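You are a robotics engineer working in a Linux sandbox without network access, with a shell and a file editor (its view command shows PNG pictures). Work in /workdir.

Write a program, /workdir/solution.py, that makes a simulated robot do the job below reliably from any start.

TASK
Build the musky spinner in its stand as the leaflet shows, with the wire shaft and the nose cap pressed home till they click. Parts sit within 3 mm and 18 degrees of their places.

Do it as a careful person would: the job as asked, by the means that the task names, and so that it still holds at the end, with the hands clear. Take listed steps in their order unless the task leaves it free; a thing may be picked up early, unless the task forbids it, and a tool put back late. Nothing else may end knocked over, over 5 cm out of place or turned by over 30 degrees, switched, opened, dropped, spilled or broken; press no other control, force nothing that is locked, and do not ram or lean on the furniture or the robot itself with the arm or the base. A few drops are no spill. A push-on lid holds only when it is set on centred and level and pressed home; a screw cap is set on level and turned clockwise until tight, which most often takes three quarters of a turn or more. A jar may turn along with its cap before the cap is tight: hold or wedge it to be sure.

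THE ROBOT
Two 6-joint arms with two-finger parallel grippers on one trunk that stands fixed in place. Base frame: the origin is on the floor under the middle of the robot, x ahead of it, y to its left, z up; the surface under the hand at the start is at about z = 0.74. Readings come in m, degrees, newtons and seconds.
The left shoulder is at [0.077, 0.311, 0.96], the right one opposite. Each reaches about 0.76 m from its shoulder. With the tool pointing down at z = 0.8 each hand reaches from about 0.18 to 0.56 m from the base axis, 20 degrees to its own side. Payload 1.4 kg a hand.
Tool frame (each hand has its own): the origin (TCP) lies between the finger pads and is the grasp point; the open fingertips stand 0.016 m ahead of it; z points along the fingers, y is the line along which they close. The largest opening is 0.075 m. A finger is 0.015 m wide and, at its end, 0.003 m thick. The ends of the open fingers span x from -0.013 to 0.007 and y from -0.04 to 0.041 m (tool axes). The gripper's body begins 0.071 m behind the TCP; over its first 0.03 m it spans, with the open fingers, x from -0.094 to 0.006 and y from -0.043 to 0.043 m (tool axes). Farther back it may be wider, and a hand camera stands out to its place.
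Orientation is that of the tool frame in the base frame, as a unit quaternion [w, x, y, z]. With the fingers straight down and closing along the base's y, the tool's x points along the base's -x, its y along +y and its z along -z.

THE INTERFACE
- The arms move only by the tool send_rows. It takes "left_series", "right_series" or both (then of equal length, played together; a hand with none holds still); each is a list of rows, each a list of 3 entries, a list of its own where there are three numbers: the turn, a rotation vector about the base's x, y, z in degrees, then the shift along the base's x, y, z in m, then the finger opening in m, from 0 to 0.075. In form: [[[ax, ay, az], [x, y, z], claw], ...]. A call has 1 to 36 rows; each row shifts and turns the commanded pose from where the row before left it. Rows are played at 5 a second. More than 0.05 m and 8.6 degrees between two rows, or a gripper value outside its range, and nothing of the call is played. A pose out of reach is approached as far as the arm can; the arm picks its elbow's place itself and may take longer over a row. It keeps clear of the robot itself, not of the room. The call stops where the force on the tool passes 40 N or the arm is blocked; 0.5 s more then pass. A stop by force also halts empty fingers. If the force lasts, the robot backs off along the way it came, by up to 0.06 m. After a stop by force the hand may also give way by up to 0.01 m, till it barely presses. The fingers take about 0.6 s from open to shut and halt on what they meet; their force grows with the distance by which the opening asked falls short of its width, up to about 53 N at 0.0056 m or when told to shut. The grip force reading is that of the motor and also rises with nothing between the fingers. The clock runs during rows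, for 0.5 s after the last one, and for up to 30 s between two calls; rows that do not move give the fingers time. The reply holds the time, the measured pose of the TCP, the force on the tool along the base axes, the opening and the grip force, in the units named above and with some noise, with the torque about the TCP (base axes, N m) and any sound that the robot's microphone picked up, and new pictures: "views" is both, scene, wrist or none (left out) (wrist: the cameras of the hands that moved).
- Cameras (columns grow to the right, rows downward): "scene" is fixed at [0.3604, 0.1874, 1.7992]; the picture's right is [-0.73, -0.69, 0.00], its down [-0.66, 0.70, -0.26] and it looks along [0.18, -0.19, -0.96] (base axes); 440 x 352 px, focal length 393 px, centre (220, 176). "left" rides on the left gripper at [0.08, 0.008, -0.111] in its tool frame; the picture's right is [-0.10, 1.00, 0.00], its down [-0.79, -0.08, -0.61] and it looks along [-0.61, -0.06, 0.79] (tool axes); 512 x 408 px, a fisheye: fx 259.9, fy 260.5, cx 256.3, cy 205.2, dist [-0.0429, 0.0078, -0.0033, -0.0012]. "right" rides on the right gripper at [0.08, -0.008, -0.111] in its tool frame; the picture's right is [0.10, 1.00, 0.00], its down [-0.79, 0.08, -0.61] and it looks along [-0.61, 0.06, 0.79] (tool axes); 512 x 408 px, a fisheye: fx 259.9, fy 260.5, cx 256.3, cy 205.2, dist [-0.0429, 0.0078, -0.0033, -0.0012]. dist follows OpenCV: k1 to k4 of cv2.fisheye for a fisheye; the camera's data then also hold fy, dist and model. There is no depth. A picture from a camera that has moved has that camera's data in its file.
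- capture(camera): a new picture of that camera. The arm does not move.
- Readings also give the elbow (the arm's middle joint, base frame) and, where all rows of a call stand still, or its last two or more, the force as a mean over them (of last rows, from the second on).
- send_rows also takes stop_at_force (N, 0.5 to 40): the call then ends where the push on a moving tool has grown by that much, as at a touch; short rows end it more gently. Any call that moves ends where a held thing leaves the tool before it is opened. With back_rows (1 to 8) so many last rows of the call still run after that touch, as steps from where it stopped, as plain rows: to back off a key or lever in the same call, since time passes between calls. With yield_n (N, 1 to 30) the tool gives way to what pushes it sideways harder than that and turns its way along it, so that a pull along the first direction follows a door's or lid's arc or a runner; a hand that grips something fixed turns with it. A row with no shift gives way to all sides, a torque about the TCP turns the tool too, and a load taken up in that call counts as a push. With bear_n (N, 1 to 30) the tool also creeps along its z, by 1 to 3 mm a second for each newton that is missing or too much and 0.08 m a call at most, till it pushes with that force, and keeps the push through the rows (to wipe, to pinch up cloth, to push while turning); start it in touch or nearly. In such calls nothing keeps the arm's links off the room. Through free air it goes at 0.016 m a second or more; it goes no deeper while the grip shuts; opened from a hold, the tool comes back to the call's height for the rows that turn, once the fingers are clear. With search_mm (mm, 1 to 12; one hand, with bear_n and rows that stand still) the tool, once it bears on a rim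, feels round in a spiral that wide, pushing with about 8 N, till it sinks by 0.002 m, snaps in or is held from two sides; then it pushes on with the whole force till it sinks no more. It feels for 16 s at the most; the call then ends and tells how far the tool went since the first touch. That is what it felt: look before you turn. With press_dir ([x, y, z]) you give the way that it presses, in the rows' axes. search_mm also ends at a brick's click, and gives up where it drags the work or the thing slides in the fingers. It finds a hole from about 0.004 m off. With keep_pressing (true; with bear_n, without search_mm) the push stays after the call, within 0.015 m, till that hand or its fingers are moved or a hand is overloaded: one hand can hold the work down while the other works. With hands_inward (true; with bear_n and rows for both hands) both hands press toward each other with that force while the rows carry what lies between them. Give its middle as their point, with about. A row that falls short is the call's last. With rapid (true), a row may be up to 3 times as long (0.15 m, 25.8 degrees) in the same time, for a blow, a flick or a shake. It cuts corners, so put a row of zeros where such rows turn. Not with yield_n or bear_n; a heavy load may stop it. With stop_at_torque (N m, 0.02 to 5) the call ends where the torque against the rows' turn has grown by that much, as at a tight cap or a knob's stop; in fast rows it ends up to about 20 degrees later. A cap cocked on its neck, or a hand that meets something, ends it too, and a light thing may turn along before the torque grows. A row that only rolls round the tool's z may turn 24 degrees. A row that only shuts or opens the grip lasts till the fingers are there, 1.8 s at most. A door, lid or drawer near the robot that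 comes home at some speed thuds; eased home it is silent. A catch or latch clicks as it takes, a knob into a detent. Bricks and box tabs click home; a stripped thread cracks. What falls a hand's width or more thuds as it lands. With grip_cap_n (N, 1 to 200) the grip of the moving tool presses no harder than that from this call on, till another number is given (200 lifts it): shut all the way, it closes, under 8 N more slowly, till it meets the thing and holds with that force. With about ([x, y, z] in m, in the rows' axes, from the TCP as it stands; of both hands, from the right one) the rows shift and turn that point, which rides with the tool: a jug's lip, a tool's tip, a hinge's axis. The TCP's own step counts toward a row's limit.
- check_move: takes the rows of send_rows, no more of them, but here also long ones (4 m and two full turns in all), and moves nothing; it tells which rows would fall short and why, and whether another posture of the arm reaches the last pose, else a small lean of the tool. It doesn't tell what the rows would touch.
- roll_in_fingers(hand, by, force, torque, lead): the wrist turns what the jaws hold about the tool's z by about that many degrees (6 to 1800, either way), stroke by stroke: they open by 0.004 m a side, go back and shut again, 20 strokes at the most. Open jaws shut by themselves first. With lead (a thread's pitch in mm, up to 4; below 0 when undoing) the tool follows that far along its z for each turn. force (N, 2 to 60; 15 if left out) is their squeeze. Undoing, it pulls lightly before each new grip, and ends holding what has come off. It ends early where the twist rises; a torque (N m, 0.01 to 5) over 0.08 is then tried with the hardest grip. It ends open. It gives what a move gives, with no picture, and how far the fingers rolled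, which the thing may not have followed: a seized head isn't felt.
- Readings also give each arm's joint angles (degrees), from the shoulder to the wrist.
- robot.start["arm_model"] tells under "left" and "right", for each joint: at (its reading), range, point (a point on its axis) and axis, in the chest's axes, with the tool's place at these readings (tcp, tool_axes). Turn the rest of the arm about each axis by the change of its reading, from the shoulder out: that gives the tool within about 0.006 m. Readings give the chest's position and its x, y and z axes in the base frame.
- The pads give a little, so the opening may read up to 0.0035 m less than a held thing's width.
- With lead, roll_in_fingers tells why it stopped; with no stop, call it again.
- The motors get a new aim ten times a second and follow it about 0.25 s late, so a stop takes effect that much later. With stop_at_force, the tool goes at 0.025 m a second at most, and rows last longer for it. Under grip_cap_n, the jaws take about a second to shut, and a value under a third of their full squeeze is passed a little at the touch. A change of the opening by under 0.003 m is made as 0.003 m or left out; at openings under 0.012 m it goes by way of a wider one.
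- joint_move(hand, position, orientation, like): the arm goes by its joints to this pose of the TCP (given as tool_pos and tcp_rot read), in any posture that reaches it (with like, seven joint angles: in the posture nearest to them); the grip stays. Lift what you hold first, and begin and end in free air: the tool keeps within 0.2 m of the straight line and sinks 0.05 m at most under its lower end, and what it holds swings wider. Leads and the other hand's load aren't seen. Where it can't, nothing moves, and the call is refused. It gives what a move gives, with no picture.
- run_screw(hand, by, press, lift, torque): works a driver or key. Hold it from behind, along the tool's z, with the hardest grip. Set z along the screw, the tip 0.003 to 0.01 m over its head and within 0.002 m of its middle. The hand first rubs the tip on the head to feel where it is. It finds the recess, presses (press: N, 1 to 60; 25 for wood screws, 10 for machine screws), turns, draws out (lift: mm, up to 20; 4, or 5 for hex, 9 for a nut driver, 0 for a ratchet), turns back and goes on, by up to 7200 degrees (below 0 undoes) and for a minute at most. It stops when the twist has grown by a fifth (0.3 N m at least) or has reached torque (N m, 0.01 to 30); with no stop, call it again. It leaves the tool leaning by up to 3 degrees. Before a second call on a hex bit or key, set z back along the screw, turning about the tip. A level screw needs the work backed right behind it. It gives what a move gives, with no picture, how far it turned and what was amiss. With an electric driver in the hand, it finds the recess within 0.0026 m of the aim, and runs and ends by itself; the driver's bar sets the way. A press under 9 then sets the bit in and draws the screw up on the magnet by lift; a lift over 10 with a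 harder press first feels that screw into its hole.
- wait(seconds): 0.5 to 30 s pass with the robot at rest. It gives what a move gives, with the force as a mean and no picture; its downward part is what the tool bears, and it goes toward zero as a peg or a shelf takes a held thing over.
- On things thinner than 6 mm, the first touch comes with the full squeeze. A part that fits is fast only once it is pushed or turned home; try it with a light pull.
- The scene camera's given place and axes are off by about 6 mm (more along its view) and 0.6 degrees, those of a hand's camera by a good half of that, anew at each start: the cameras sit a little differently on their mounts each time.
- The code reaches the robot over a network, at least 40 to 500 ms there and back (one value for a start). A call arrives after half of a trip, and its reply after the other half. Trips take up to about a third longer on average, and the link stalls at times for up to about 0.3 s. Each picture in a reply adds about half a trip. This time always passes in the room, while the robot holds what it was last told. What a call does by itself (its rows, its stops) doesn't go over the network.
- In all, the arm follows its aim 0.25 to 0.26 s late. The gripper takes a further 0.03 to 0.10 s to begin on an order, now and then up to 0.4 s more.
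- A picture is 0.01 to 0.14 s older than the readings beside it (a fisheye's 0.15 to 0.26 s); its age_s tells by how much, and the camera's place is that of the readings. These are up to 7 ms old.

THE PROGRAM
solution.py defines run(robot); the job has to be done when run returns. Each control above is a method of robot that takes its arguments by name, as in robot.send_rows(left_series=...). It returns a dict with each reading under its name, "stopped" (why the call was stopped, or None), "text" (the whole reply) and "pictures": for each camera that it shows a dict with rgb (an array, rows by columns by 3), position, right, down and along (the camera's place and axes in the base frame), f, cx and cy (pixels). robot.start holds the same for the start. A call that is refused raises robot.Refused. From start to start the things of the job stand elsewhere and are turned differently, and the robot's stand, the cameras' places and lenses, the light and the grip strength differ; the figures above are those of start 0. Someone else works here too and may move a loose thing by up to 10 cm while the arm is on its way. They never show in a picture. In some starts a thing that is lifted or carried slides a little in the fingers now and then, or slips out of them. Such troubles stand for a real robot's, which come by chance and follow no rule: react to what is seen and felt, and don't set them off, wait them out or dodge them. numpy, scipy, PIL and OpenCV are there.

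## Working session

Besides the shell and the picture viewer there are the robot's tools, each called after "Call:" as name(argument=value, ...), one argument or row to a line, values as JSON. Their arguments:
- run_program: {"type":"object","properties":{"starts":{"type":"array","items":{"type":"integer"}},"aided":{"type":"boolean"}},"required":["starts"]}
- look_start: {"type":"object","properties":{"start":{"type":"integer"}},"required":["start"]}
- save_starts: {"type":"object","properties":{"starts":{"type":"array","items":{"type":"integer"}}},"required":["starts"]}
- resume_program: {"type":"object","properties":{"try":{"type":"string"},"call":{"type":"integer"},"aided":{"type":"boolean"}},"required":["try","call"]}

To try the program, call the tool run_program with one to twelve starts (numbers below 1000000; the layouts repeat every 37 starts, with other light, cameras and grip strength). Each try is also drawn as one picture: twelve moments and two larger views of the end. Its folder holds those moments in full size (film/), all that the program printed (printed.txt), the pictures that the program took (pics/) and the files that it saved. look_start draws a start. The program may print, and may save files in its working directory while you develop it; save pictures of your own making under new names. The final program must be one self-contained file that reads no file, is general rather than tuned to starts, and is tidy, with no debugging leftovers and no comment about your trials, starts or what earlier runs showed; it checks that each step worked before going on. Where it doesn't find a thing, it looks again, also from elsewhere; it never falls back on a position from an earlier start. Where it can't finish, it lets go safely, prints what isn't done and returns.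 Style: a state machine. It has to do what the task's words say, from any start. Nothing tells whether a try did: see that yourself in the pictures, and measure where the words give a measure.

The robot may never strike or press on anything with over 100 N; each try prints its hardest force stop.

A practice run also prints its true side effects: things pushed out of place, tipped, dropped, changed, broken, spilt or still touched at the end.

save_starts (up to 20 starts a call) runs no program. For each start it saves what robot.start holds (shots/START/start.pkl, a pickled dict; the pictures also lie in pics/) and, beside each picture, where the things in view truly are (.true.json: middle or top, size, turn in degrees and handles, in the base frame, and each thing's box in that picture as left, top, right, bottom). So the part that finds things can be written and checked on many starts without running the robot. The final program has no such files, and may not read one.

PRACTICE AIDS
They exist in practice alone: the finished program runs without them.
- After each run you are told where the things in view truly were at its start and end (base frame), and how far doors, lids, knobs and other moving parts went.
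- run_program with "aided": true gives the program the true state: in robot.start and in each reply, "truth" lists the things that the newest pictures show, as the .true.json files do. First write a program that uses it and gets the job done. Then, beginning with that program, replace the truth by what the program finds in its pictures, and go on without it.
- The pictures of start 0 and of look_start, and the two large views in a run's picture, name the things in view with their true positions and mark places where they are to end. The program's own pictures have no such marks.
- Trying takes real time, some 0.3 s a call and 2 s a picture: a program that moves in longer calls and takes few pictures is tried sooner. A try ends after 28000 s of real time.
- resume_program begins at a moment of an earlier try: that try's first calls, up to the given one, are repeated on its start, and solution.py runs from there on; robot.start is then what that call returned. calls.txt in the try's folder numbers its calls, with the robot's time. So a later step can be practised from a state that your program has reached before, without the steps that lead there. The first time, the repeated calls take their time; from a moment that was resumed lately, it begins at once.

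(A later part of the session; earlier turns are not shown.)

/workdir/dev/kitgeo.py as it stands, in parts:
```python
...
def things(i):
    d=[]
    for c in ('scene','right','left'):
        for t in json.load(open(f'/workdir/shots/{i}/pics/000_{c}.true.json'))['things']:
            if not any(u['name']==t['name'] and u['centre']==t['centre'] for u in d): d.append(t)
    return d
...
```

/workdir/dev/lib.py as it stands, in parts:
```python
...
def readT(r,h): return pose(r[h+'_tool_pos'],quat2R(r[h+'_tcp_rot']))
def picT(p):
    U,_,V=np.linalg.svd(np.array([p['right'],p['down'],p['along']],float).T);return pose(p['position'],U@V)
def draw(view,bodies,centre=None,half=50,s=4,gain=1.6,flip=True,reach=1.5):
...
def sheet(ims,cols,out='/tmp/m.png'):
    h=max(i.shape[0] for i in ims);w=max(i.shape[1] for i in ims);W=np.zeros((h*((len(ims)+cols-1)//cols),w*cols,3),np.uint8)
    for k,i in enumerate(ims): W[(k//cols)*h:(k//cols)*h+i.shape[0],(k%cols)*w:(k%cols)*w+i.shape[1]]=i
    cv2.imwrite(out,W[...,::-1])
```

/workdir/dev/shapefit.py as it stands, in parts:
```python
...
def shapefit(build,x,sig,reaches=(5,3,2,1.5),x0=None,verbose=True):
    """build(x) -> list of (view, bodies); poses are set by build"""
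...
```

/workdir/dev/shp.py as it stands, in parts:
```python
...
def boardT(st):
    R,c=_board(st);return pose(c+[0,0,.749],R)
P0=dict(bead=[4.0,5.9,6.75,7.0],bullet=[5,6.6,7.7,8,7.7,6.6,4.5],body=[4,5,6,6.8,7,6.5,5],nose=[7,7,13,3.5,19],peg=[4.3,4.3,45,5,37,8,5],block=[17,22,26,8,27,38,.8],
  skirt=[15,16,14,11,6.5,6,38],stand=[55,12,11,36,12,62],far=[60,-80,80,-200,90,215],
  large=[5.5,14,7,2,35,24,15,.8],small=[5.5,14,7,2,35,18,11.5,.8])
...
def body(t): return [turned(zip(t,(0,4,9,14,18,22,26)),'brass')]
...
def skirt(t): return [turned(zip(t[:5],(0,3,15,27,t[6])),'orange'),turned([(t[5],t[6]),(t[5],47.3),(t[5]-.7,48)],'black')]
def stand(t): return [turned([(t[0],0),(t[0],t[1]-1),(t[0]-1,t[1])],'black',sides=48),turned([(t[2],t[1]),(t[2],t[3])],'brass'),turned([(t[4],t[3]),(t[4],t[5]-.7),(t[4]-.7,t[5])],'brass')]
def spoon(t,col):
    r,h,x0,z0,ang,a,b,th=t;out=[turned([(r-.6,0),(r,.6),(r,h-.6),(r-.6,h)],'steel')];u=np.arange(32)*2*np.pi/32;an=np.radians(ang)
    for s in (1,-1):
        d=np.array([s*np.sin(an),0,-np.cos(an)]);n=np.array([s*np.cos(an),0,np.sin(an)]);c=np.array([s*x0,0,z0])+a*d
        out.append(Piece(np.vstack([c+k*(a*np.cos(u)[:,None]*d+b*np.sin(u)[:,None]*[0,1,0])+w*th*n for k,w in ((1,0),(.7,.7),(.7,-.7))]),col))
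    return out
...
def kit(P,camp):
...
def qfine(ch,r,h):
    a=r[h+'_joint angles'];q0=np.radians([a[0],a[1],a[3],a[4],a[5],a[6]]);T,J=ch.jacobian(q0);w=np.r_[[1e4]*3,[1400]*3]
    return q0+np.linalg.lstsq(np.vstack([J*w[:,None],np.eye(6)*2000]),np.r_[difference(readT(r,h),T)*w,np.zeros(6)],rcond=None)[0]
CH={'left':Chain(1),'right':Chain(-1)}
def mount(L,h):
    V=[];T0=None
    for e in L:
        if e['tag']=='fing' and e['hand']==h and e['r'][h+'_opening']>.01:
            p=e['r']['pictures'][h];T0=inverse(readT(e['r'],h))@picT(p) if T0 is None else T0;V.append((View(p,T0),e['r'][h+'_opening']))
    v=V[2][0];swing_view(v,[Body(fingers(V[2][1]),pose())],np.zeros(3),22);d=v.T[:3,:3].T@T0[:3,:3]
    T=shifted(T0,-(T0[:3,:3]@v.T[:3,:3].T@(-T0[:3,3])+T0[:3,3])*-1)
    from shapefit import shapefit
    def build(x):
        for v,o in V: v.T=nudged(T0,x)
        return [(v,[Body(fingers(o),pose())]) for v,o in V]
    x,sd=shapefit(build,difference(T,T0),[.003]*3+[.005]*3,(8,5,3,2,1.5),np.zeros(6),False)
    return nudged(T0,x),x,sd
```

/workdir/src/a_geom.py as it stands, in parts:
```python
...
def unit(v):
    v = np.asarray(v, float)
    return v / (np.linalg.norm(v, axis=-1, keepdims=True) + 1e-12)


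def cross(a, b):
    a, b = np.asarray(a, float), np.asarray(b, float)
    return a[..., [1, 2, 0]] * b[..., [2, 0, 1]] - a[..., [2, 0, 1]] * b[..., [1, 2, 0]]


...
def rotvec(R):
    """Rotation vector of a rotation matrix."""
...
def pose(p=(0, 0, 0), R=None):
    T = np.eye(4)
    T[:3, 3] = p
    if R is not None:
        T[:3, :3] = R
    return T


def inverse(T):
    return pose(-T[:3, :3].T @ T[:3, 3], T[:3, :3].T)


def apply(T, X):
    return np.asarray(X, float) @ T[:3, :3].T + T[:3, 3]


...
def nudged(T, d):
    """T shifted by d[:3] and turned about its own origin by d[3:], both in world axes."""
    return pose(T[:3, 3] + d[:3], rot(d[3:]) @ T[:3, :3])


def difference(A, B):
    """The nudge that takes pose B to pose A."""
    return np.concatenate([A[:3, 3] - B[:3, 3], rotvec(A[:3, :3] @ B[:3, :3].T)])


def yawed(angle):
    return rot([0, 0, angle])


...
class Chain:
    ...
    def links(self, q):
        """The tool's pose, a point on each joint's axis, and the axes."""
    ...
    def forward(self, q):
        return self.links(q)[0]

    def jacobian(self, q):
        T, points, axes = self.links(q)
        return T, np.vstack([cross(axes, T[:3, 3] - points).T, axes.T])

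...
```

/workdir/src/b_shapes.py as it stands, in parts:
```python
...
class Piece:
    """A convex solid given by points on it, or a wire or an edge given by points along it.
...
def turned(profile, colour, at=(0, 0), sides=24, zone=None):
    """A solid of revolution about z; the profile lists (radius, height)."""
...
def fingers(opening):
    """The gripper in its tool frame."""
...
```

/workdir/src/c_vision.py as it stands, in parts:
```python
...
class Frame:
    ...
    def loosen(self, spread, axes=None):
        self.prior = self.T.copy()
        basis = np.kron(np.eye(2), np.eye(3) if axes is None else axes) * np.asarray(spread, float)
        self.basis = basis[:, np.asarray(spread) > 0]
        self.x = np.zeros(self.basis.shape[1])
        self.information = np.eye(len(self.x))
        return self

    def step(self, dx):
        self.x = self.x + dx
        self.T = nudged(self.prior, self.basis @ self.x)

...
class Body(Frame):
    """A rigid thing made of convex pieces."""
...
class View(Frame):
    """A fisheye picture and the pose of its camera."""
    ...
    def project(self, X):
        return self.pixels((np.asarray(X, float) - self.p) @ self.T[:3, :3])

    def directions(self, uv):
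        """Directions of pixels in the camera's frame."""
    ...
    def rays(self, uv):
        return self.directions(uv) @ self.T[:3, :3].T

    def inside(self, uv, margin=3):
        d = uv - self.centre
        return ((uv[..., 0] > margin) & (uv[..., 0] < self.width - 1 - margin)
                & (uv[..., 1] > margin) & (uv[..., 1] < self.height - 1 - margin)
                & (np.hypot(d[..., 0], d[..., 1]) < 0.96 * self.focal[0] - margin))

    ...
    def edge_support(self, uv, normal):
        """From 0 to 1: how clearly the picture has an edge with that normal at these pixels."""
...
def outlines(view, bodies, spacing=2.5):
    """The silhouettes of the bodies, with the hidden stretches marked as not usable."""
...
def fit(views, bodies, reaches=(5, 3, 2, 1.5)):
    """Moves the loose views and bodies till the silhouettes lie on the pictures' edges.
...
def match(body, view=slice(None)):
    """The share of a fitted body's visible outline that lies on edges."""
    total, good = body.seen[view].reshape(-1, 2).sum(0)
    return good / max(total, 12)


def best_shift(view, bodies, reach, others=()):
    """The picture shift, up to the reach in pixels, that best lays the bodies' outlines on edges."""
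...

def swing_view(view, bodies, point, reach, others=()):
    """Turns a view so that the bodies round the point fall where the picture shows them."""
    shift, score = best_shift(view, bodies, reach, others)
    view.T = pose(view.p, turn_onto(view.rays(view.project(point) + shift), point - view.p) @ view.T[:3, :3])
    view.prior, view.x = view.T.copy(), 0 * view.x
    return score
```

```bash
cd /workdir; python - <<'E'
s=open('src/c_vision.py').read()
a=s.index('def swing_view')
s=s[:a]+'''def slide(view, frame, bodies, point, reach, others=()):
    """Coarse fit: moves the frame, a body or the view, so that the bodies round the point meet the picture."""
    shift, score = best_shift(view, bodies, reach, others)
    ray = view.rays(view.project(point) + shift)
    across = np.eye(3) - np.outer(ray, ray)
    J = across @ np.hstack([np.eye(3), cross(np.eye(3), point - frame.p).T]) @ frame.basis
    wanted = across @ (point - view.p)
    frame.step(np.linalg.lstsq(J, wanted if frame is view else -wanted, rcond=1e-3)[0])
    return score
'''
open('src/c_vision.py','w').write(s)
s=open('dev/shp.py').read()
a=s.index('def mount')
s=s[:a]+'''def mount(L,h,k=0):
    e=[e for e in L if e['tag']=='fing' and e['hand']==h][k];p=e['r']['pictures'][h];T0=inverse(readT(e['r'],h))@picT(p)
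    v=View(p,T0,[.0025]*3+[.004]*3);b=Body(fingers(e['r'][h+'_opening']),pose());sc=slide(v,v,[b],np.zeros(3),14);fit([v],[b],(6,4,3,2,1.5))
    return v.T,difference(v.T,T0),sc,match(b),apply(T0@inverse(v.T),[0,0,.01])*1000
'''
open('dev/shp.py','w').write(s)
E
cat > dev/f2.py <<'E'
from shp import *
import time
M={}
for st in (0,5,7):
    L=pickle.load(open(f'/workdir/runs/008_start{st}/log.pkl','rb'))
    for h in ('right','left'):
      for k in (2,1,0):
        t=time.time();M[st,h],x,sc,m,tcp=mount(L,h,k);print(st,h,k,x*[1e3,1e3,1e3,57.3,57.3,57.3],'%.2f %.2f'%(sc,m),tcp,'%.2f'%(time.time()-t))
pickle.dump(M,open('mounts.pkl','wb'))
E
cd dev; time python f2.py
```

```text
0 right 2 [-1.59 -1.41 -0.29 -0.05 -0.03  0.09] 0.93 0.98 [ 1.67  1.42 10.34] 0.08
0 right 1 [-1.63 -1.5   0.02 -0.13 -0.03  0.14] 0.94 0.96 [ 1.71  1.41 10.03] 0.07
0 right 0 [-1.64 -1.45 -0.2  -0.13 -0.    0.15] 0.95 0.99 [ 1.67  1.38 10.23] 0.09
0 left 2 [-0.38  2.32  1.41 -0.12 -0.    0.01] 0.90 0.96 [ 0.38 -2.54  8.57] 0.09
0 left 1 [-0.95  2.3   2.06 -0.08  0.05 -0.  ] 0.91 0.96 [ 0.84 -2.47  7.85] 0.07
0 left 0 [-0.8   2.32  1.36 -0.15  0.08  0.05] 0.91 0.97 [ 0.62 -2.55  8.5 ] 0.07
5 right 2 [-1.63 -0.56 -0.77  0.03 -0.02 -0.08] 0.89 0.96 [ 1.65  0.51 10.79] 0.07
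5 right 1 [-0.99 -0.59 -2.15  0.05 -0.01 -0.04] 0.90 0.96 [ 1.    0.63 12.16] 0.07
5 right 0 [-1.04 -0.59 -2.36  0.07  0.01 -0.06] 0.90 0.97 [ 1.01  0.66 12.33] 0.07
5 left 2 [ 2.46  1.59  2.63 -0.    0.07 -0.1 ] 0.93 0.96 [-2.58 -1.75  7.27] 0.07
5 left 1 [ 3.14  1.76  1.74  0.08  0.06 -0.14] 0.93 0.96 [-3.24 -1.81  8.19] 0.07
5 left 0 [ 3.2   1.8   1.88  0.07  0.02 -0.13] 0.93 0.99 [-3.21 -1.85  8.1 ] 0.07
7 right 2 [-1.12 -1.54 -0.82  0.13 -0.05 -0.14] 0.91 0.96 [ 1.2   1.62 10.86] 0.08
7 right 1 [-1.92 -1.38  0.36  0.12 -0.05 -0.15] 0.91 0.96 [1.99 1.42 9.69] 0.07
7 right 0 [-1.82 -1.26  0.05  0.15 -0.05 -0.1 ] 0.92 0.97 [1.91 1.44 9.99] 0.07
7 left 2 [-1.46 -0.72  0.42  0.09 -0.   -0.09] 0.89 0.98 [1.47 0.79 9.59] 0.07
7 left 1 [-2.26 -1.08  1.9   0.17  0.02 -0.17] 0.87 0.96 [2.25 1.19 8.09] 0.07
7 left 0 [-2.18 -0.99  1.99  0.24  0.   -0.21] 0.85 0.97 [2.19 1.19 8.04] 0.07
real	0m2.210s
user	0m2.100s
sys	0m0.284s
```

```bash
cd /workdir/dev; cat > f3.py <<'E'
from shp import *
import time
M=pickle.load(open('mounts.pkl','rb'))
MARKS=[('green',(-100,-200,20)),('red',(-100,-130,20)),('red',(-30,-200,20)),('purple',(-90,130,25)),('red',(90,125,32))]
def spots(view):
    r,g,b=cv2.split(view.image+6);out={}
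    for n,m in (('red',(r>2.0*g)&(r>1.8*b)&(g<1.45*b)&(r>40)),('green',(g>1.3*r)&(g>1.5*b)&(g>35)),('purple',(b>1.5*g)&(r>1.15*g)&(b>35))):
        k,lab,st,c=cv2.connectedComponentsWithStats(m.astype(np.uint8));out[n]=view.directions(c[1:][st[1:,4]>=8])
    return out
def load(run,st,tags):
    L=pickle.load(open(f'/workdir/runs/{run}_start{st}/log.pkl','rb'));S=[];y={'left':0,'right':0}
    last={}
    for e in L:
        if 'hand' not in e: continue
        h=e['hand'];q=qfine(CH[h],e['r'],h)
        if h not in last: last[h]=(q,np.zeros(6))
        s=np.clip(last[h][1]+(q-last[h][0])/(.125*DEG),-1,1);last[h]=(q,s)
        if e['tag'] in tags and h in (e['r'].get('pictures') or {}):
            v=View(e['r']['pictures'][h],CH[h].forward(q)@M[st,h]);S.append(dict(h=h,q=q,v=v,s=s,op=e['r'][h+'_opening'],tag=e['tag'],st=st,F=e['r'][h+'_wrist_force']));S[-1]['spots']=spots(v)
    return S
def place(s,T,spread=(0,)*6):
    v=s['v'];v.T=T;v.loosen(spread);v.own=[Body(fingers(s['op']),T@inverse(M[s['st'],s['h']]),weight=0)]
def rough(S):
    X=np.array([m[1] for m in MARKS])*MM
    def cams(x): return [CH[s['h']].forward(s['q']+(x[3:9] if s['h']=='left' else x[9:15]))@M[s['st'],s['h']] for s in S]
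    def miss(x,C):
        W=apply(pose([x[0],x[1],.749],yawed(x[2])),X);out=[]
        for s,T in zip(S,C):
            D=unit(apply(inverse(T),W))
            for (n,_),d in zip(MARKS,D):
                e=s['spots'][n]-d;out.append(e[np.argmin((e*e).sum(1))] if len(e) else np.ones(3))
        return np.array(out)
    C=cams(np.zeros(15));best=max(itertools.product(np.arange(.3,.66,.03),np.arange(-.12,.24,.03)),key=lambda p:np.exp(-(miss([*p,0],C)**2).sum(1)/2/.07**2).sum())
    x=np.r_[best,np.zeros(13)];sig=np.r_[1,1,.1,[.04]*12]
    for sc in (.08,.04,.02,.01):
        w=1/(1+(miss(x,cams(x))**2).sum(1)/sc**2)
        x=least_squares(lambda x:np.r_[(miss(x,cams(x))*w[:,None]).ravel()/sc*3,x/sig],x,x_scale=sig,max_nfev=3).x
    e=np.linalg.norm(miss(x,cams(x)),axis=1);print('rough',x[:2]*1000,np.degrees(x[2:]),(e<.02).sum(),np.median(e[e<.02])*260)
    return x,cams(x)
if __name__=='__main__':
  out={}
  for run,st,tags in (('008',0,('cal','hys')),('008',5,('cal','hys')),('008',7,('cal','hys')),('010',7,('large','bead','stand','bullet','body','skirt','nose'))):
    t=time.time();S=load(run,st,tags);x,C=rough(S);B=pose([x[0],x[1],.749],yawed(x[2]));print(difference(B,boardT(st))*[1e3,1e3,1e3,57.3,57.3,57.3],time.time()-t)
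    for s,T in zip(S,C): s['rel']=inverse(B)@T
    out[run,st]=(S,x)
  pickle.dump(out,open('/tmp/f3.pkl','wb'))
  ims=[]
  for s in S[::2][:6]:
    place(s,s['rel'],[.003]*3+[.01]*3);b=Body(kit(P0,s['v'].p),pose());fit([s['v']],[b]);ims.append(draw(s['v'],[b],(256,130),(256,130),1.5))
  sheet(ims,2)
E
time python f3.py
```

```text
rough [538.23  85.94] [ 4.48 -0.85  0.23 -0.48  2.99  1.11  1.52  1.86  0.22 -0.72  0.7   2.03  1.16] 168 0.813982672590461
[-9.24  9.53  0.    0.    0.    1.22] 2.415069818496704
rough [545.9   66.53] [-0.19  0.49  0.15 -0.87  0.84 -1.64 -4.08 -1.98  0.27 -0.27  3.85 -1.09  3.93] 184 0.9427551414979758
[-7.57 -8.11  0.    0.    0.   -1.23] 3.316654682159424
rough [549.51  78.15] [-2.08  1.24  0.61 -1.48 -2.18  0.02  1.19 -2.14  0.66 -1.08  0.73 -1.54 -1.29] 186 0.9699429478667401
[  8.91 -11.42   0.     0.     0.    -1.34] 3.127178907394409
rough [547.42  81.84] [-2.18  0.92 -0.9   0.18 -2.37 -0.29  0.36 -1.31 -0.28  0.65 -0.39 -0.98 -0.69] 33 1.359935717284842
[ 6.82 -7.73  0.    0.    0.   -1.43] 0.9124870300292969
real	0m12.312s
user	0m12.595s
sys	0m2.204s
```

View /tmp/m.png

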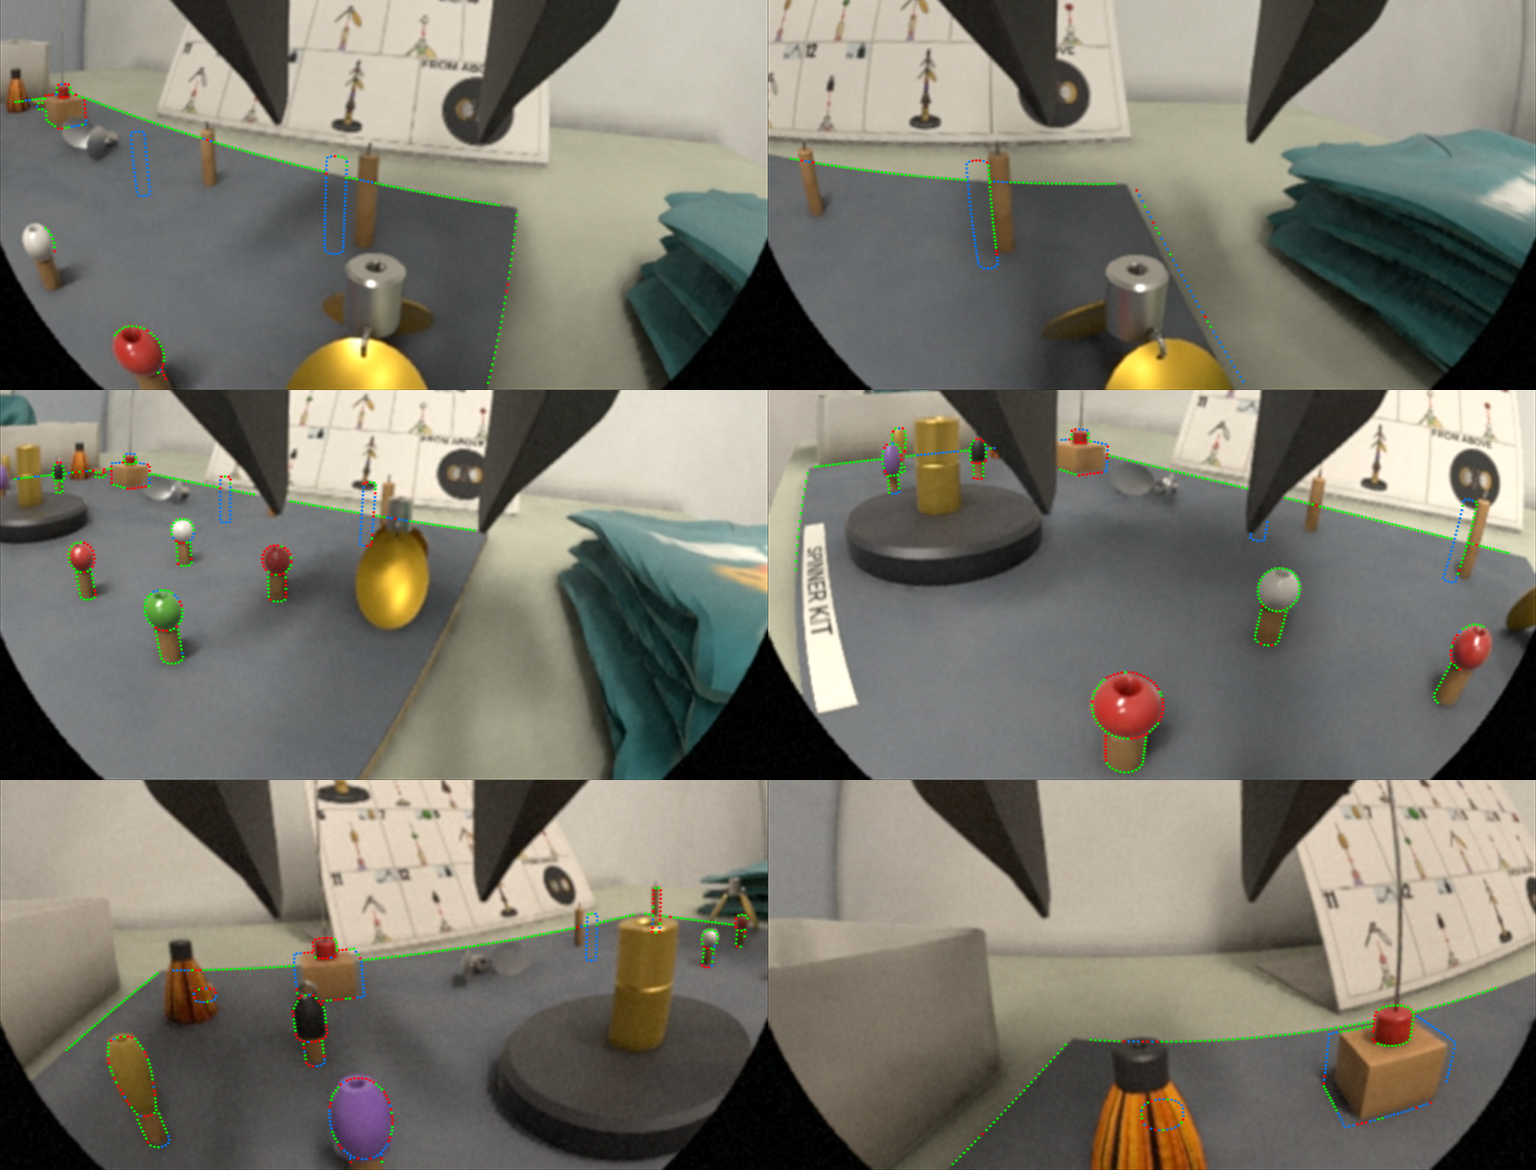

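```bash
cd /workdir; cat >> src/c_vision.py <<'E'


def sweep(views, body, offsets, others=()):
    """For each offset of the body: how well its outlines lie on the edges of the views."""
    total, count = np.zeros(len(offsets)), np.full(len(offsets), 15.0)
    for view in views:
        found = [o for o in outlines(view, [body] + list(others), 4.0) if o.body is body]
        if found:
            X = apply(body.T, np.vstack([o.X[o.usable] for o in found]))
            uv = view.project(X + np.asarray(offsets)[:, None])
            seen = view.inside(uv)
            total += (view.edge_support(uv, np.vstack([o.normal[o.usable] for o in found])) * seen).sum(1)
            count += seen.sum(1)
    return total / count


def grid(reach, step):
    """Level offsets out to the reach."""
    s = np.arange(-round(reach / step), round(reach / step) + 1) * step
    return np.array([(x, y, 0.0) for x in s for y in s if math.hypot(x, y) <= reach + 1e-9])
E
cd dev; cat > f4.py <<'E'
from f3 import *
from shapefit import *
D=pickle.load(open('/tmp/f3.pkl','rb'));S=D['010',7][0]+D['008',7][0][:40:2]
B=boardT(7);P={k:np.array(v,float) for k,v in P0.items()};P['block'][:2]=15,20
def reg(P,extra=[],re=(5,3,2,1.5)):
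  for s in S:
    place(s,s['rel'],[.003]*3+[.01]*3);b=Body(kit(P,s['v'].p),pose());fit([s['v']],[b]+extra,re);s['rel']=s['v'].T.copy();s['m']=match(b);s['v'].loosen([0]*6)
reg(P);V=[s['v'] for s in S if s['m']>.4];print(len(V),len(S))
for i,(r,h) in enumerate(((4.3,37),(4.3,45),(8,5))):
    b=Body([turned([(r,0),(r,h)],'wood')],pose(np.r_[P['far'][2*i:2*i+2]*MM,0]));g=grid(.06,.0015);sc=sweep(V,b,g);P['far'][2*i:2*i+2]+=g[sc.argmax(),:2]*1000;print(P['far'],sc.max())
th={t['name']:t for t in kitgeo.things(7)};loc=lambda n:np.r_[apply(inverse(B),th[n]['centre'])[:2],0]
st=Body(stand(P['stand']),pose(loc('wire stand')),[.002,.002,0,0,0,0]);sk=Body(skirt(P['skirt']),pose(loc('silicone skirt')),[.002,.002,0,0,0,0])
LG=Body(spoon(P['large'],'gold'),pose(loc('large twin spoon')+[0,0,.038],yawed(np.radians(14+1))),[.003]*3+[.03,.03,.1])
fit(V,[st,sk,LG]);print(st.p*1000,sk.p*1000,LG.p*1000,rotvec(LG.T[:3,:3])*57.3,match(st),match(sk),match(LG))
keys=['bead','bullet','body','nose','peg','block','far'];
for it in range(3):
    cut=np.cumsum([0]+[len(P[k]) for k in keys]);V=[s['v'] for s in S if s['m']>.4];VV=V[:13]+V[13::3]
    for k in keys:
        def build(x):
            Q=dict(P);Q[k]=x
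            full=kit(Q,np.zeros(3));base=kit({**Q,k:np.array(x)+.1},np.zeros(3));ps=[a for a,b in zip(full,base) if np.abs(a.points-b.points).max()>1e-9]
            b=Body(ps,pose());rest=Body([a for a in full if a not in ps and a.kind=='solid'],pose(),weight=0);return [(v,[b,rest,st0,sk0,LG0]) for v in VV]
        st0,sk0,LG0=[Body(b.pieces,b.T,weight=0) for b in (st,sk,LG)]
        P[k],sd=shapefit(build,P[k],np.full(len(P[k]),1.0 if k!='peg' else 2),(3,2) if it==0 else (2,1.5),verbose=False);print(it,k,P[k],sd if it==2 else '')
    for k,b,f in (('stand',st,stand),('skirt',sk,skirt),('large',LG,lambda t:spoon(t,'gold'))):
        def build(x):
            b.pieces=f(x[6:]);b.T=nudged(T0,x[:6]);return [(v,[b]) for v in VV]
        T0=b.T.copy();x,sd=shapefit(build,np.r_[np.zeros(6),P[k]],np.r_[[.002,.002,1e-6,1e-6,1e-6,1e-6] if k!='large' else [.002,.002,.002,.03,.03,.05],np.full(len(P[k]),1.5)],(5,3,2) if it==0 else (2,1.5),verbose=False)
        P[k]=x[6:];b.loosen([0]*6);print(it,k,P[k],b.p*1000,sd[6:] if it==2 else '')
    reg(P,[st,sk,LG],(3,2,1.5))
pickle.dump((P,[s['rel'] for s in S],[b.T for b in (st,sk,LG)]),open('shapes.pkl','wb'))
sheet([draw(s['v'],[Body(kit(P,s['v'].p),pose()),st,sk,LG],(256,130),(256,130),1.5) for s in S[1:12:2]+S[10:11]+S[12:13]],2)
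E
time python f4.py
```

```text
33 33
[ 100.5  -99.5   80.  -200.    90.   215. ] 0.49875521300121134
[ 100.5  -99.5   90.5 -210.5   90.   215. ] 0.523288245105942
[ 100.5  -99.5   90.5 -210.5   97.5  224. ] 0.3071095793102141
[-82.3   24.51   0.  ] [ 54.83 217.1    0.  ] [   2.37 -247.92   38.34] [-0.76 -0.06 13.96] 0.4794432532894652 0.7996925782670228 0.6409058770923702
0 bead [3.89 5.69 6.62 6.69] 
0 bullet [5.41 7.14 7.64 7.77 7.54 6.66 4.9 ] 
0 body [4.1  5.45 6.76 6.8  7.04 6.72 4.95] 
0 nose [ 6.08  6.96 13.28  3.82 18.81] 
0 peg [ 4.32  4.28 45.22  5.   37.63  7.64  5.79] 
0 block [15.41 18.23 25.22  7.49 25.88 37.34  0.8 ] 
0 far [ 100.9  -100.04   91.09 -210.31   97.56  223.75] 
0 stand [54.32 15.89 11.46 36.42 11.86 62.34] [-82.82  24.74   0.  ] 
0 skirt [14.14 16.75 15.26 11.69  7.12  6.79 37.94] [ 54.36 216.03   0.  ] 
0 large [ 6.06 14.71  8.08  1.17 34.48 23.27 16.24  0.93] [   2.78 -248.23   37.31] 
1 bead [3.79 5.58 6.55 6.67] 
1 bullet [5.33 7.23 7.67 7.72 7.53 6.65 5.12] 
1 body [4.12 5.5  6.76 6.8  6.98 6.67 4.95] 
1 nose [ 5.97  6.88 13.42  3.97 18.41] 
1 peg [ 4.28  4.35 45.09  5.   37.71  7.61  6.23] 
1 block [16.18 17.72 24.89  7.55 25.66 37.15  0.8 ] 
1 far [ 101.01 -100.02   91.1  -210.31   97.47  223.62] 
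1 stand [54.21 15.78 11.8  36.6  11.88 62.4 ] [-82.96  24.71   0.  ] 
1 skirt [14.29 16.94 15.51 11.89  7.39  6.86 37.96] [ 54.29 215.87   0.  ] 
1 large [ 6.05 15.15  8.09  1.48 34.27 23.18 16.23  1.14] [   2.7  -248.28   36.95] 
2 bead [3.76 5.54 6.48 6.7 ] [0.1  0.08 0.08 0.11]
2 bullet [5.59 7.3  7.75 7.75 7.44 6.57 5.08] [0.21 0.18 0.21 0.18 0.14 0.16 0.15]
2 body [4.11 5.77 6.75 6.8  6.99 6.6  4.93] [0.2  0.23 0.13 1.   0.12 0.17 0.16]
2 nose [ 5.95  6.88 13.27  4.2  18.22] [0.16 0.16 0.35 0.41 0.37]
2 peg [ 4.29  4.35 45.06  5.   37.77  7.57  6.51] [0.04 0.04 0.18 2.   0.32 0.68 0.82]
2 block [16.71 17.48 24.95  7.56 25.54 36.77  0.8 ] [0.19 0.11 0.16 0.13 0.17 0.23 1.  ]
2 far [ 101.   -100.04   91.05 -210.32   97.31  223.61] [0.13 0.12 0.13 0.08 0.68 0.68]
2 stand [54.16 15.77 11.81 36.31 11.87 62.43] [-83.    24.69   0.  ] [0.07 0.08 0.07 0.36 0.05 0.07]
2 skirt [14.07 17.2  15.55 11.99  7.58  6.95 37.87] [ 54.34 215.85   0.  ] [0.37 0.22 0.12 0.14 0.24 0.11 0.18]
2 large [ 6.04 15.91  8.1   2.19 34.2  23.16 16.22  1.24] [   2.71 -248.29   36.17] [0.04 0.16 0.07 0.15 0.19 0.09 0.06 0.15]
real	0m37.789s
user	0m37.296s
sys	0m0.672s
```

View /tmp/m.png

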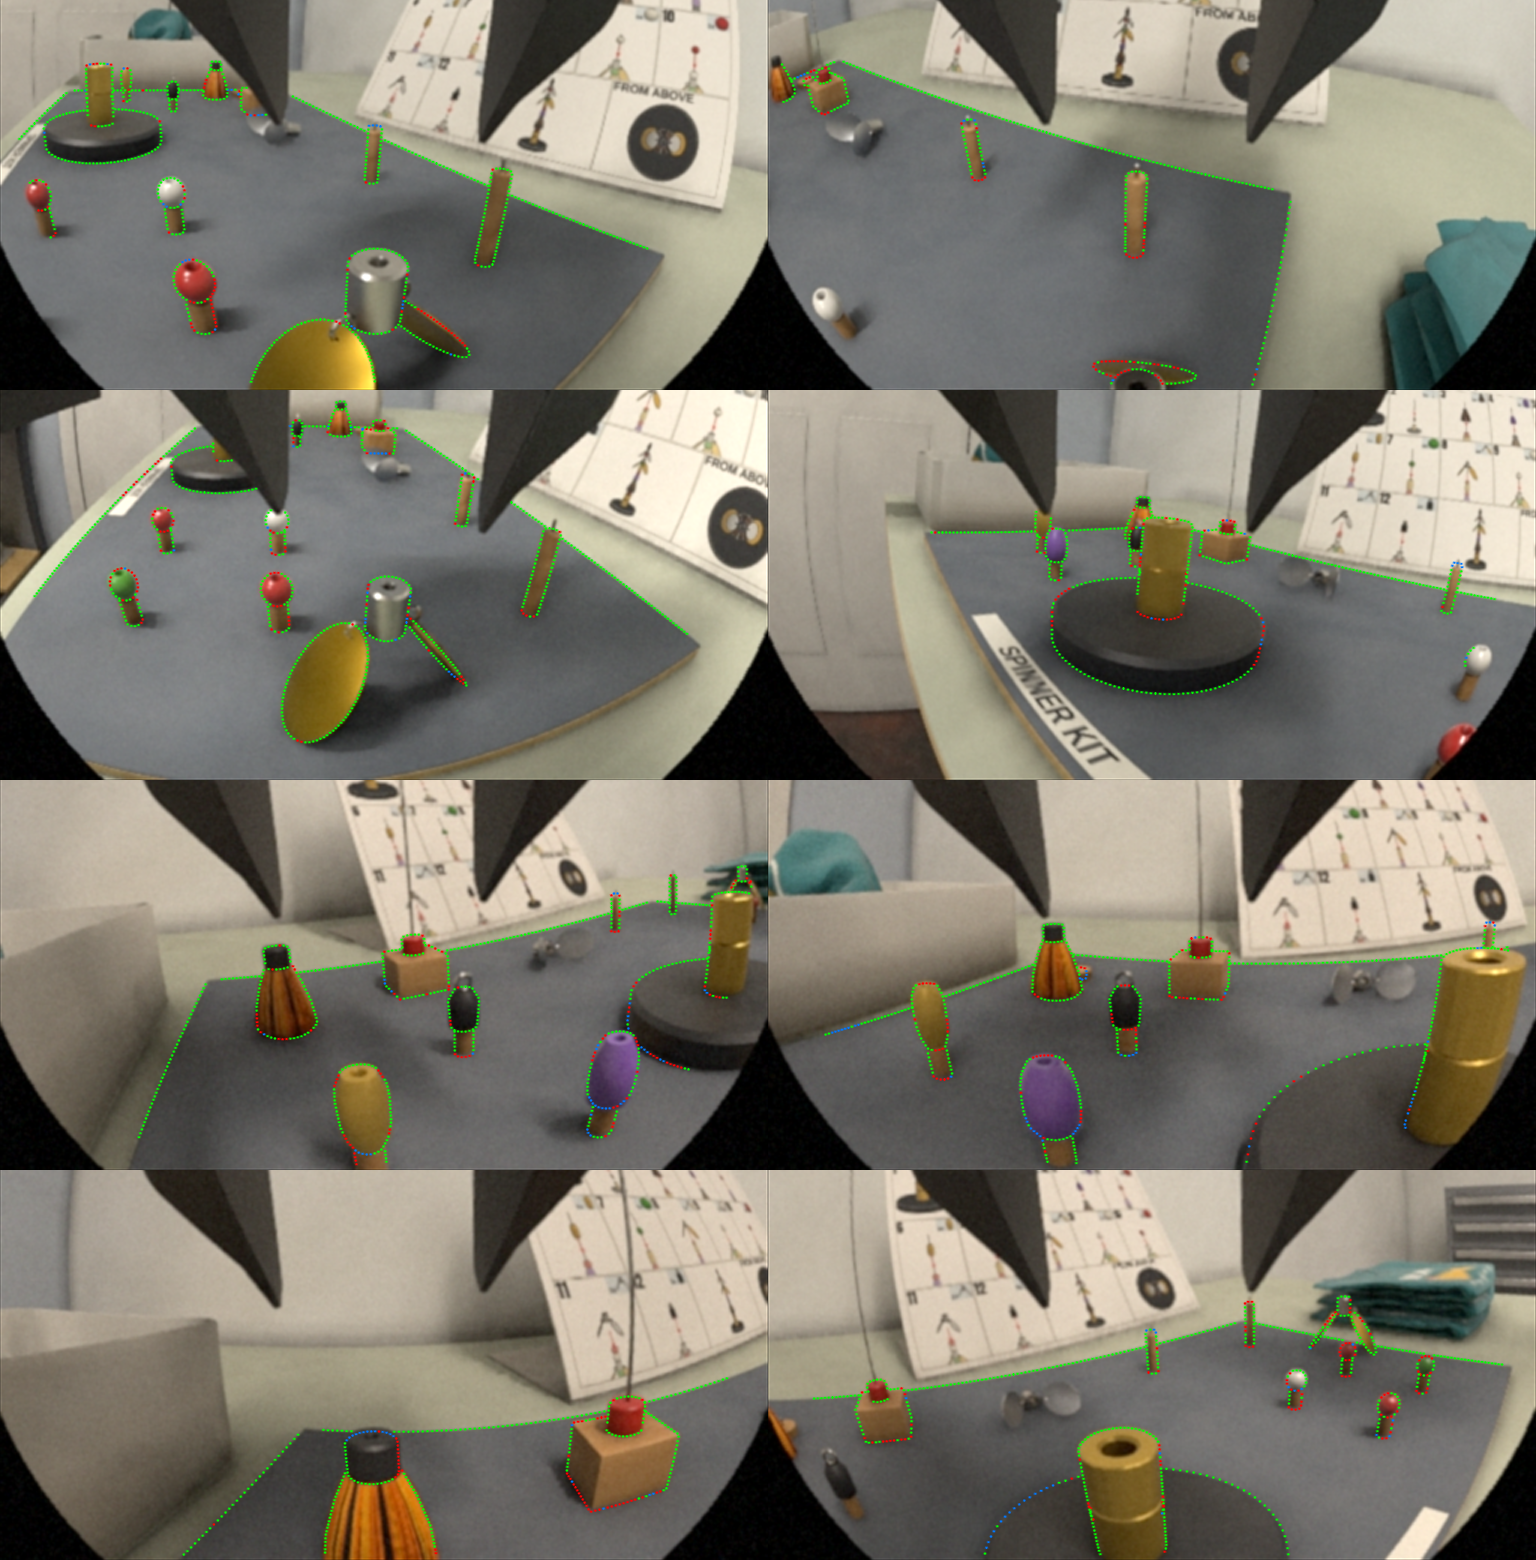

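```bash
cd /workdir/dev; cat > f5.py <<'E'
from f3 import *
from shapefit import *
D=pickle.load(open('/tmp/f3.pkl','rb'));P=pickle.load(open('shapes.pkl','rb'))[0]
P['far'][:4]=100,-100,90,-210;P['bullet']=np.array([4.3,6.3,7.5,7.8,7.5,6.5,4.8]);P['block'][:6]=17,17,25,7.7,25,37
def edges(E,camp):
    out=[];C=np.array([[E[3],E[0]],[E[1],E[0]],[E[1],E[2]],[E[3],E[2]]])
    for i in range(4):
        a,b=C[i],C[(i+1)%4];o=np.array([(b-a)[1],-(b-a)[0]])
        if (camp[:2]*1000-a)@o<0: out.append(Piece(np.c_[a+(b-a)*np.linspace(.02,.98,20)[:,None],np.zeros(20)],'board','edge'))
    return out
solid=lambda P:[p for p in kit(P,np.zeros(3)) if p.kind=='solid']
E=np.array([-280,170,280,-170.]);ALL=[]
for key,(S,x) in D.items():
    B=boardT(key[1]);th={t['name']:t for t in kitgeo.things(key[1])};loc=lambda n:np.r_[apply(inverse(B),th[n]['centre'])[:2],0]
    ex=[Body(stand(P['stand']),pose(loc('wire stand')),weight=0),Body(skirt(P['skirt']),pose(loc('silicone skirt')),weight=0)]
    for s in S: s['ex']=ex;s['run']=key[0];ALL.append(s)
def reg(re,we,S=ALL):
    K=solid(P)
    for s in S:
        place(s,s['rel'],[.005]*3+[.02]*3);b=Body(K,pose());e=Body(edges(E,s['v'].p),pose(),weight=we);fit([s['v']],[b,e]+s['ex'],re);s['rel']=s['v'].T.copy();s['m']=match(b),match(e),b.seen[0,1];s['info']=s['v'].information/np.outer(*[[.005]*3+[.02]*3]*2)
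t=time.time();reg((5,3,2,1.5),.3);print(time.time()-t,len(ALL),np.percentile([s['m'] for s in ALL],[5,25,50,75],axis=0))
G=[s for s in ALL if s['m'][0]>.6 and s['m'][2]>150];print(len(G))
for it in range(2):
    reg((2,1.5),.02,G);K=solid(P)
    E,sd=shapefit(lambda x:[(s['v'],[Body(edges(x,s['v'].p),pose()),Body(K,pose(),weight=0)]+s['ex']) for s in G],E,[2]*4,(3,2),verbose=False);print(E,sd)
    def build(x):
        b=Body([turned([(x[6],0),(x[6],x[7])],'wood',x[4:6]),turned([(4.3,0),(4.3,37.7)],'wood',x[0:2]),turned([(4.3,0),(4.3,45)],'wood',x[2:4]),box((90-x[8],90+x[8]),(125-x[9],125+x[9]),(0,x[10]),'wood'),turned([(x[11],25),(x[11],x[12]-1),(x[11]-1,x[12])],'red',(90,125))],pose());return [(s['v'],[b]+s['ex']) for s in G if s['st']!=7 or s['run']=='010']
    if it==0:
        b=Body([turned([(8,0),(8,6)],'wood')],pose([.097,.223,0]));g=grid(.02,.001);sc=sweep([s['v'] for s in G if s['st']!=7],b,g);P['far'][4:6]=[97,223]+g[sc.argmax(),:2]*1000;print(P['far'],sc.max())
    x,sd=shapefit(build,np.r_[P['far'],P['peg'][5:7],P['block'][[0,1,2,3,5]]],[2]*13,(3,2),verbose=False);print(x,'\n',sd);P['far'][4:]=x[4:6];P['peg'][5:7]=x[6:8];P['block'][[0,1,2,3,5]]=x[8:]
reg((3,2,1.5),.3)
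pickle.dump([{k:v for k,v in s.items() if k not in ('v','ex','spots')} for s in ALL],open('reg.pkl','wb'));pickle.dump((P,E),open('shapes2.pkl','wb'))
E
time python f5.py
cat > f6.py <<'E'
from shp import *
M=pickle.load(open('mounts.pkl','rb'));A=pickle.load(open('reg.pkl','rb'));U=np.array([1e3,1e3,1e3,57.3,57.3,57.3])
def grav(h,q):
    T,ps,ax=CH[h].links(q)
    m=[(1.5,(ps[1]+ps[2])/2,1),(1.0,(ps[2]+ps[3])/2,2),(.45,(ps[3]+ps[4])/2,3),(.4,(ps[4]+ps[5])/2,4),(.6,apply(T,[-.04,0,-.09]),5)]
    return np.array([sum(mm*np.cross(c-ps[j],[0,0,-9.81])@ax[j] for mm,c,k in m if k>=j) for j in range(6)])
for st in (0,5,7):
  for h in ('left','right'):
    S=[s for s in A if s['st']==st and s['h']==h and s['m'][0]>.5 and s['m'][2]>60];B=boardT(st)
    for s in S:
        s['tau']=grav(h,s['q']);R=np.kron(np.eye(2),B[:3,:3]);s['C']=R@np.linalg.inv(s['info'])@R.T;J=CH[h].jacobian(s['q'])[1];s['W']=np.linalg.cholesky(np.linalg.inv(s['C']*4+np.diag([.0003]*3+[.001]*3)**2)).T
    def pred(s,x):
        return pose(x[24:27],rot(x[27:30]))@CH[h].forward(s['q']+x[:6]+x[6:12]*s['s']+x[12:18]*s['tau'])@nudged(np.eye(4),x[18:24])@M[st,h]
    print(st,h,len(S))
    for name,on in (('off',[0]),('+play',[0,1]),('+grav',[0,1,2]),('+tool',[0,1,2,3]),('+base',[0,1,2,4]),('all',[0,1,2,3,4])):
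        sig=np.array([[.05]*6,[.003]*6,[1e-6,.003,.003,.01,.01,.03],[.003]*3+[.005]*3,[.003]*3+[.005]*3]);sig[[i for i in range(5) if i not in on]]=1e-7;sig=sig.ravel()
        f=lambda x:np.concatenate([s['W']@difference(pred(s,x),B@s['rel']) for s in S]+[x/sig])
        o=least_squares(f,np.zeros(30),x_scale=sig,loss='soft_l1',max_nfev=15);x=o.x
        E=np.array([difference(pred(s,x)@inverse(M[st,h]),B@s['rel']@inverse(M[st,h])) for s in S])*U
        print('  %6s %5.0f'%(name,o.cost),np.median(np.abs(E),0)*1.48,{'off':np.degrees(x[:6]),'+play':np.degrees(x[6:12]),'+grav':np.degrees(x[12:18]),'+tool':x[18:24]*U,'+base':x[24:]*U,'all':x[18:]*np.r_[U,U]}[name])
E
python f6.py
```

```text
10.702606916427612 145 [[  0.73   0.53  86.  ]
 [  0.78   0.86 121.52]
 [  0.83   0.96 141.  ]
 [  0.87   0.98 156.92]]
58
[-279.07  167.89  279.63 -169.53] [0.06 0.08 0.07 0.12]
[ 100. -100.   90. -210.   95.  225.] 0.5694332772763949
[ 100.25 -100.06   89.95 -210.02   94.93  223.79    7.15    7.49   16.84   17.28   24.59    7.49   36.06] 
 [0.17 0.11 0.13 0.09 0.67 0.44 0.4  0.63 0.19 0.11 0.2  0.14 0.26]
[-278.9   167.46  279.59 -169.44] [0.06 0.08 0.08 0.11]
[ 100.23 -100.05   89.96 -210.01   94.85  222.93    7.43    7.59   16.91   17.32   24.43    7.53   35.85] 
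 [0.17 0.11 0.13 0.09 0.59 0.42 0.37 0.56 0.18 0.11 0.2  0.15 0.27]
0 left 21
     off   130 [2.09 2.71 2.24 0.21 0.17 0.16] [-0.02  1.29 -1.34  1.97  1.43  1.39]
   +play    98 [1.32 1.44 2.11 0.25 0.19 0.2 ] [-0.21 -0.04  0.01 -0.08 -0.02 -0.05]
   +grav    81 [0.86 1.74 1.85 0.17 0.24 0.2 ] [-0.   -0.05  0.06  0.52  0.05 -0.12]
   +tool    77 [0.64 1.7  2.22 0.18 0.35 0.18] [-0.69 -0.09 -2.2   0.2   0.11 -0.01]
   +base    22 [0.68 0.72 0.46 0.11 0.1  0.07] [20.12 -0.65 -0.57 -0.01 -0.74 -0.17]
     all    21 [0.54 0.7  0.56 0.1  0.1  0.08] [-0.56 -0.17 -2.16  0.02  0.06 -0.01 20.05 -0.77 -2.63 -0.02 -0.74 -0.17]
0 right 22
     off    50 [0.88 0.51 0.98 0.13 0.28 0.18] [ 0.69  0.14 -0.21 -0.01  2.11  1.09]
   +play    25 [0.56 0.46 0.96 0.12 0.26 0.07] [-0.12  0.02 -0.02 -0.04 -0.03 -0.03]
   +grav    16 [0.5  0.49 0.64 0.1  0.15 0.07] [-0.    0.04  0.03  0.36 -0.56  0.01]
   +tool    13 [0.37 0.47 0.74 0.1  0.14 0.06] [-0.32  0.4   0.4  -0.12  0.02  0.01]
   +base    15 [0.6  0.49 0.97 0.09 0.14 0.07] [ 1.79  0.99 -0.94  0.06 -0.09  0.09]
     all    11 [0.16 0.51 1.05 0.09 0.12 0.08] [-0.65  0.32 -0.61 -0.19 -0.01  0.01  1.71  2.25 -1.43  0.07 -0.1   0.1 ]
5 left 22
     off    79 [1.32 1.38 1.49 0.25 0.41 0.18] [-0.33 -0.23  0.16 -0.59 -1.35 -3.75]
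   +play    56 [1.28 1.22 1.1  0.29 0.27 0.15] [-0.13  0.03 -0.06 -0.07  0.02 -0.01]
   +grav    49 [1.15 1.25 1.06 0.3  0.2  0.15] [-0.    0.04  0.09  0.2   0.11  0.02]
   +tool    36 [0.95 1.01 0.93 0.29 0.22 0.14] [-0.78 -1.15 -0.86  0.05 -0.44  0.03]
   +base    30 [0.5  0.86 0.61 0.12 0.11 0.11] [ 9.66  1.52 -2.18  0.2  -0.66 -0.13]
     all    18 [0.6  0.93 0.38 0.1  0.09 0.12] [-0.77 -0.12 -0.86  0.16 -0.42  0.02  9.94  1.47 -2.73  0.18 -0.69 -0.13]
5 right 22
     off   154 [2.94 2.77 2.75 0.26 0.16 0.2 ] [-1.5   1.5  -1.4   2.99 -0.52  3.06]
   +play   120 [2.89 3.11 2.46 0.23 0.23 0.24] [-0.22 -0.07 -0.01 -0.07 -0.02 -0.02]
   +grav   105 [1.79 2.93 2.42 0.28 0.13 0.21] [ 0.   -0.04 -0.05  1.06  0.17 -0.05]
   +tool    94 [1.75 2.18 3.1  0.23 0.27 0.21] [-0.59  0.83 -8.57 -0.17  0.08  0.01]
   +base    33 [0.87 0.34 1.42 0.1  0.16 0.05] [26.86 -2.65 -0.43  0.05 -0.89  0.02]
     all    27 [0.6  0.43 1.31 0.08 0.18 0.05] [-0.69  0.25 -1.03  0.26 -0.02  0.02 28.14 -2.76 -2.03  0.11 -0.94  0.13]
7 left 27
     off   277 [6.12 4.87 4.59 0.36 0.17 0.53] [ 0.37 -2.57  3.57 -4.86  0.06  1.15]
   +play   234 [4.35 4.99 3.65 0.42 0.29 0.55] [ 0.09  0.29 -0.06 -0.15  0.05  0.02]
   +grav   149 [2.66 4.77 2.45 0.41 0.36 0.67] [ 0.    0.2  -0.07 -0.02  0.49  0.11]
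   +tool   140 [2.46 4.73 2.25 0.33 0.27 0.36] [ 0.61 -1.48 -1.12 -0.28 -0.15  0.  ]
   +base    28 [0.53 0.64 0.52 0.06 0.1  0.14] [-7.14  6.37 -1.36  0.39 -0.4   0.19]
     all    25 [0.56 0.67 0.4  0.09 0.09 0.15] [-0.74  0.56  0.58  0.09 -0.08 -0.02 -6.54  6.02 -1.76  0.4  -0.47  0.18]
7 right 30
     off   137 [1.27 0.93 2.09 0.24 0.28 0.19] [-0.3  -0.27  0.75 -0.79 -0.94 -1.16]
   +play   112 [1.4  0.74 1.88 0.26 0.25 0.12] [-0.1   0.03 -0.07 -0.01 -0.03 -0.05]
   +grav    91 [1.03 0.75 1.7  0.26 0.27 0.14] [ 0.    0.05  0.01  0.15 -0.84  0.01]
   +tool    86 [1.16 0.63 1.81 0.29 0.32 0.13] [-0.57  0.72  0.86  0.07 -0.05 -0.02]
   +base    42 [0.45 0.75 1.18 0.1  0.14 0.11] [12.54 -5.34 -2.44 -0.25 -0.88  0.12]
     all    34 [0.36 0.55 0.92 0.08 0.14 0.1 ] [-0.48  0.15  1.79  0.16 -0.03 -0.01 14.66 -4.66 -1.04 -0.15 -1.03  0.12]
real	0m34.525s
user	0m33.891s
sys	0m0.813s
```

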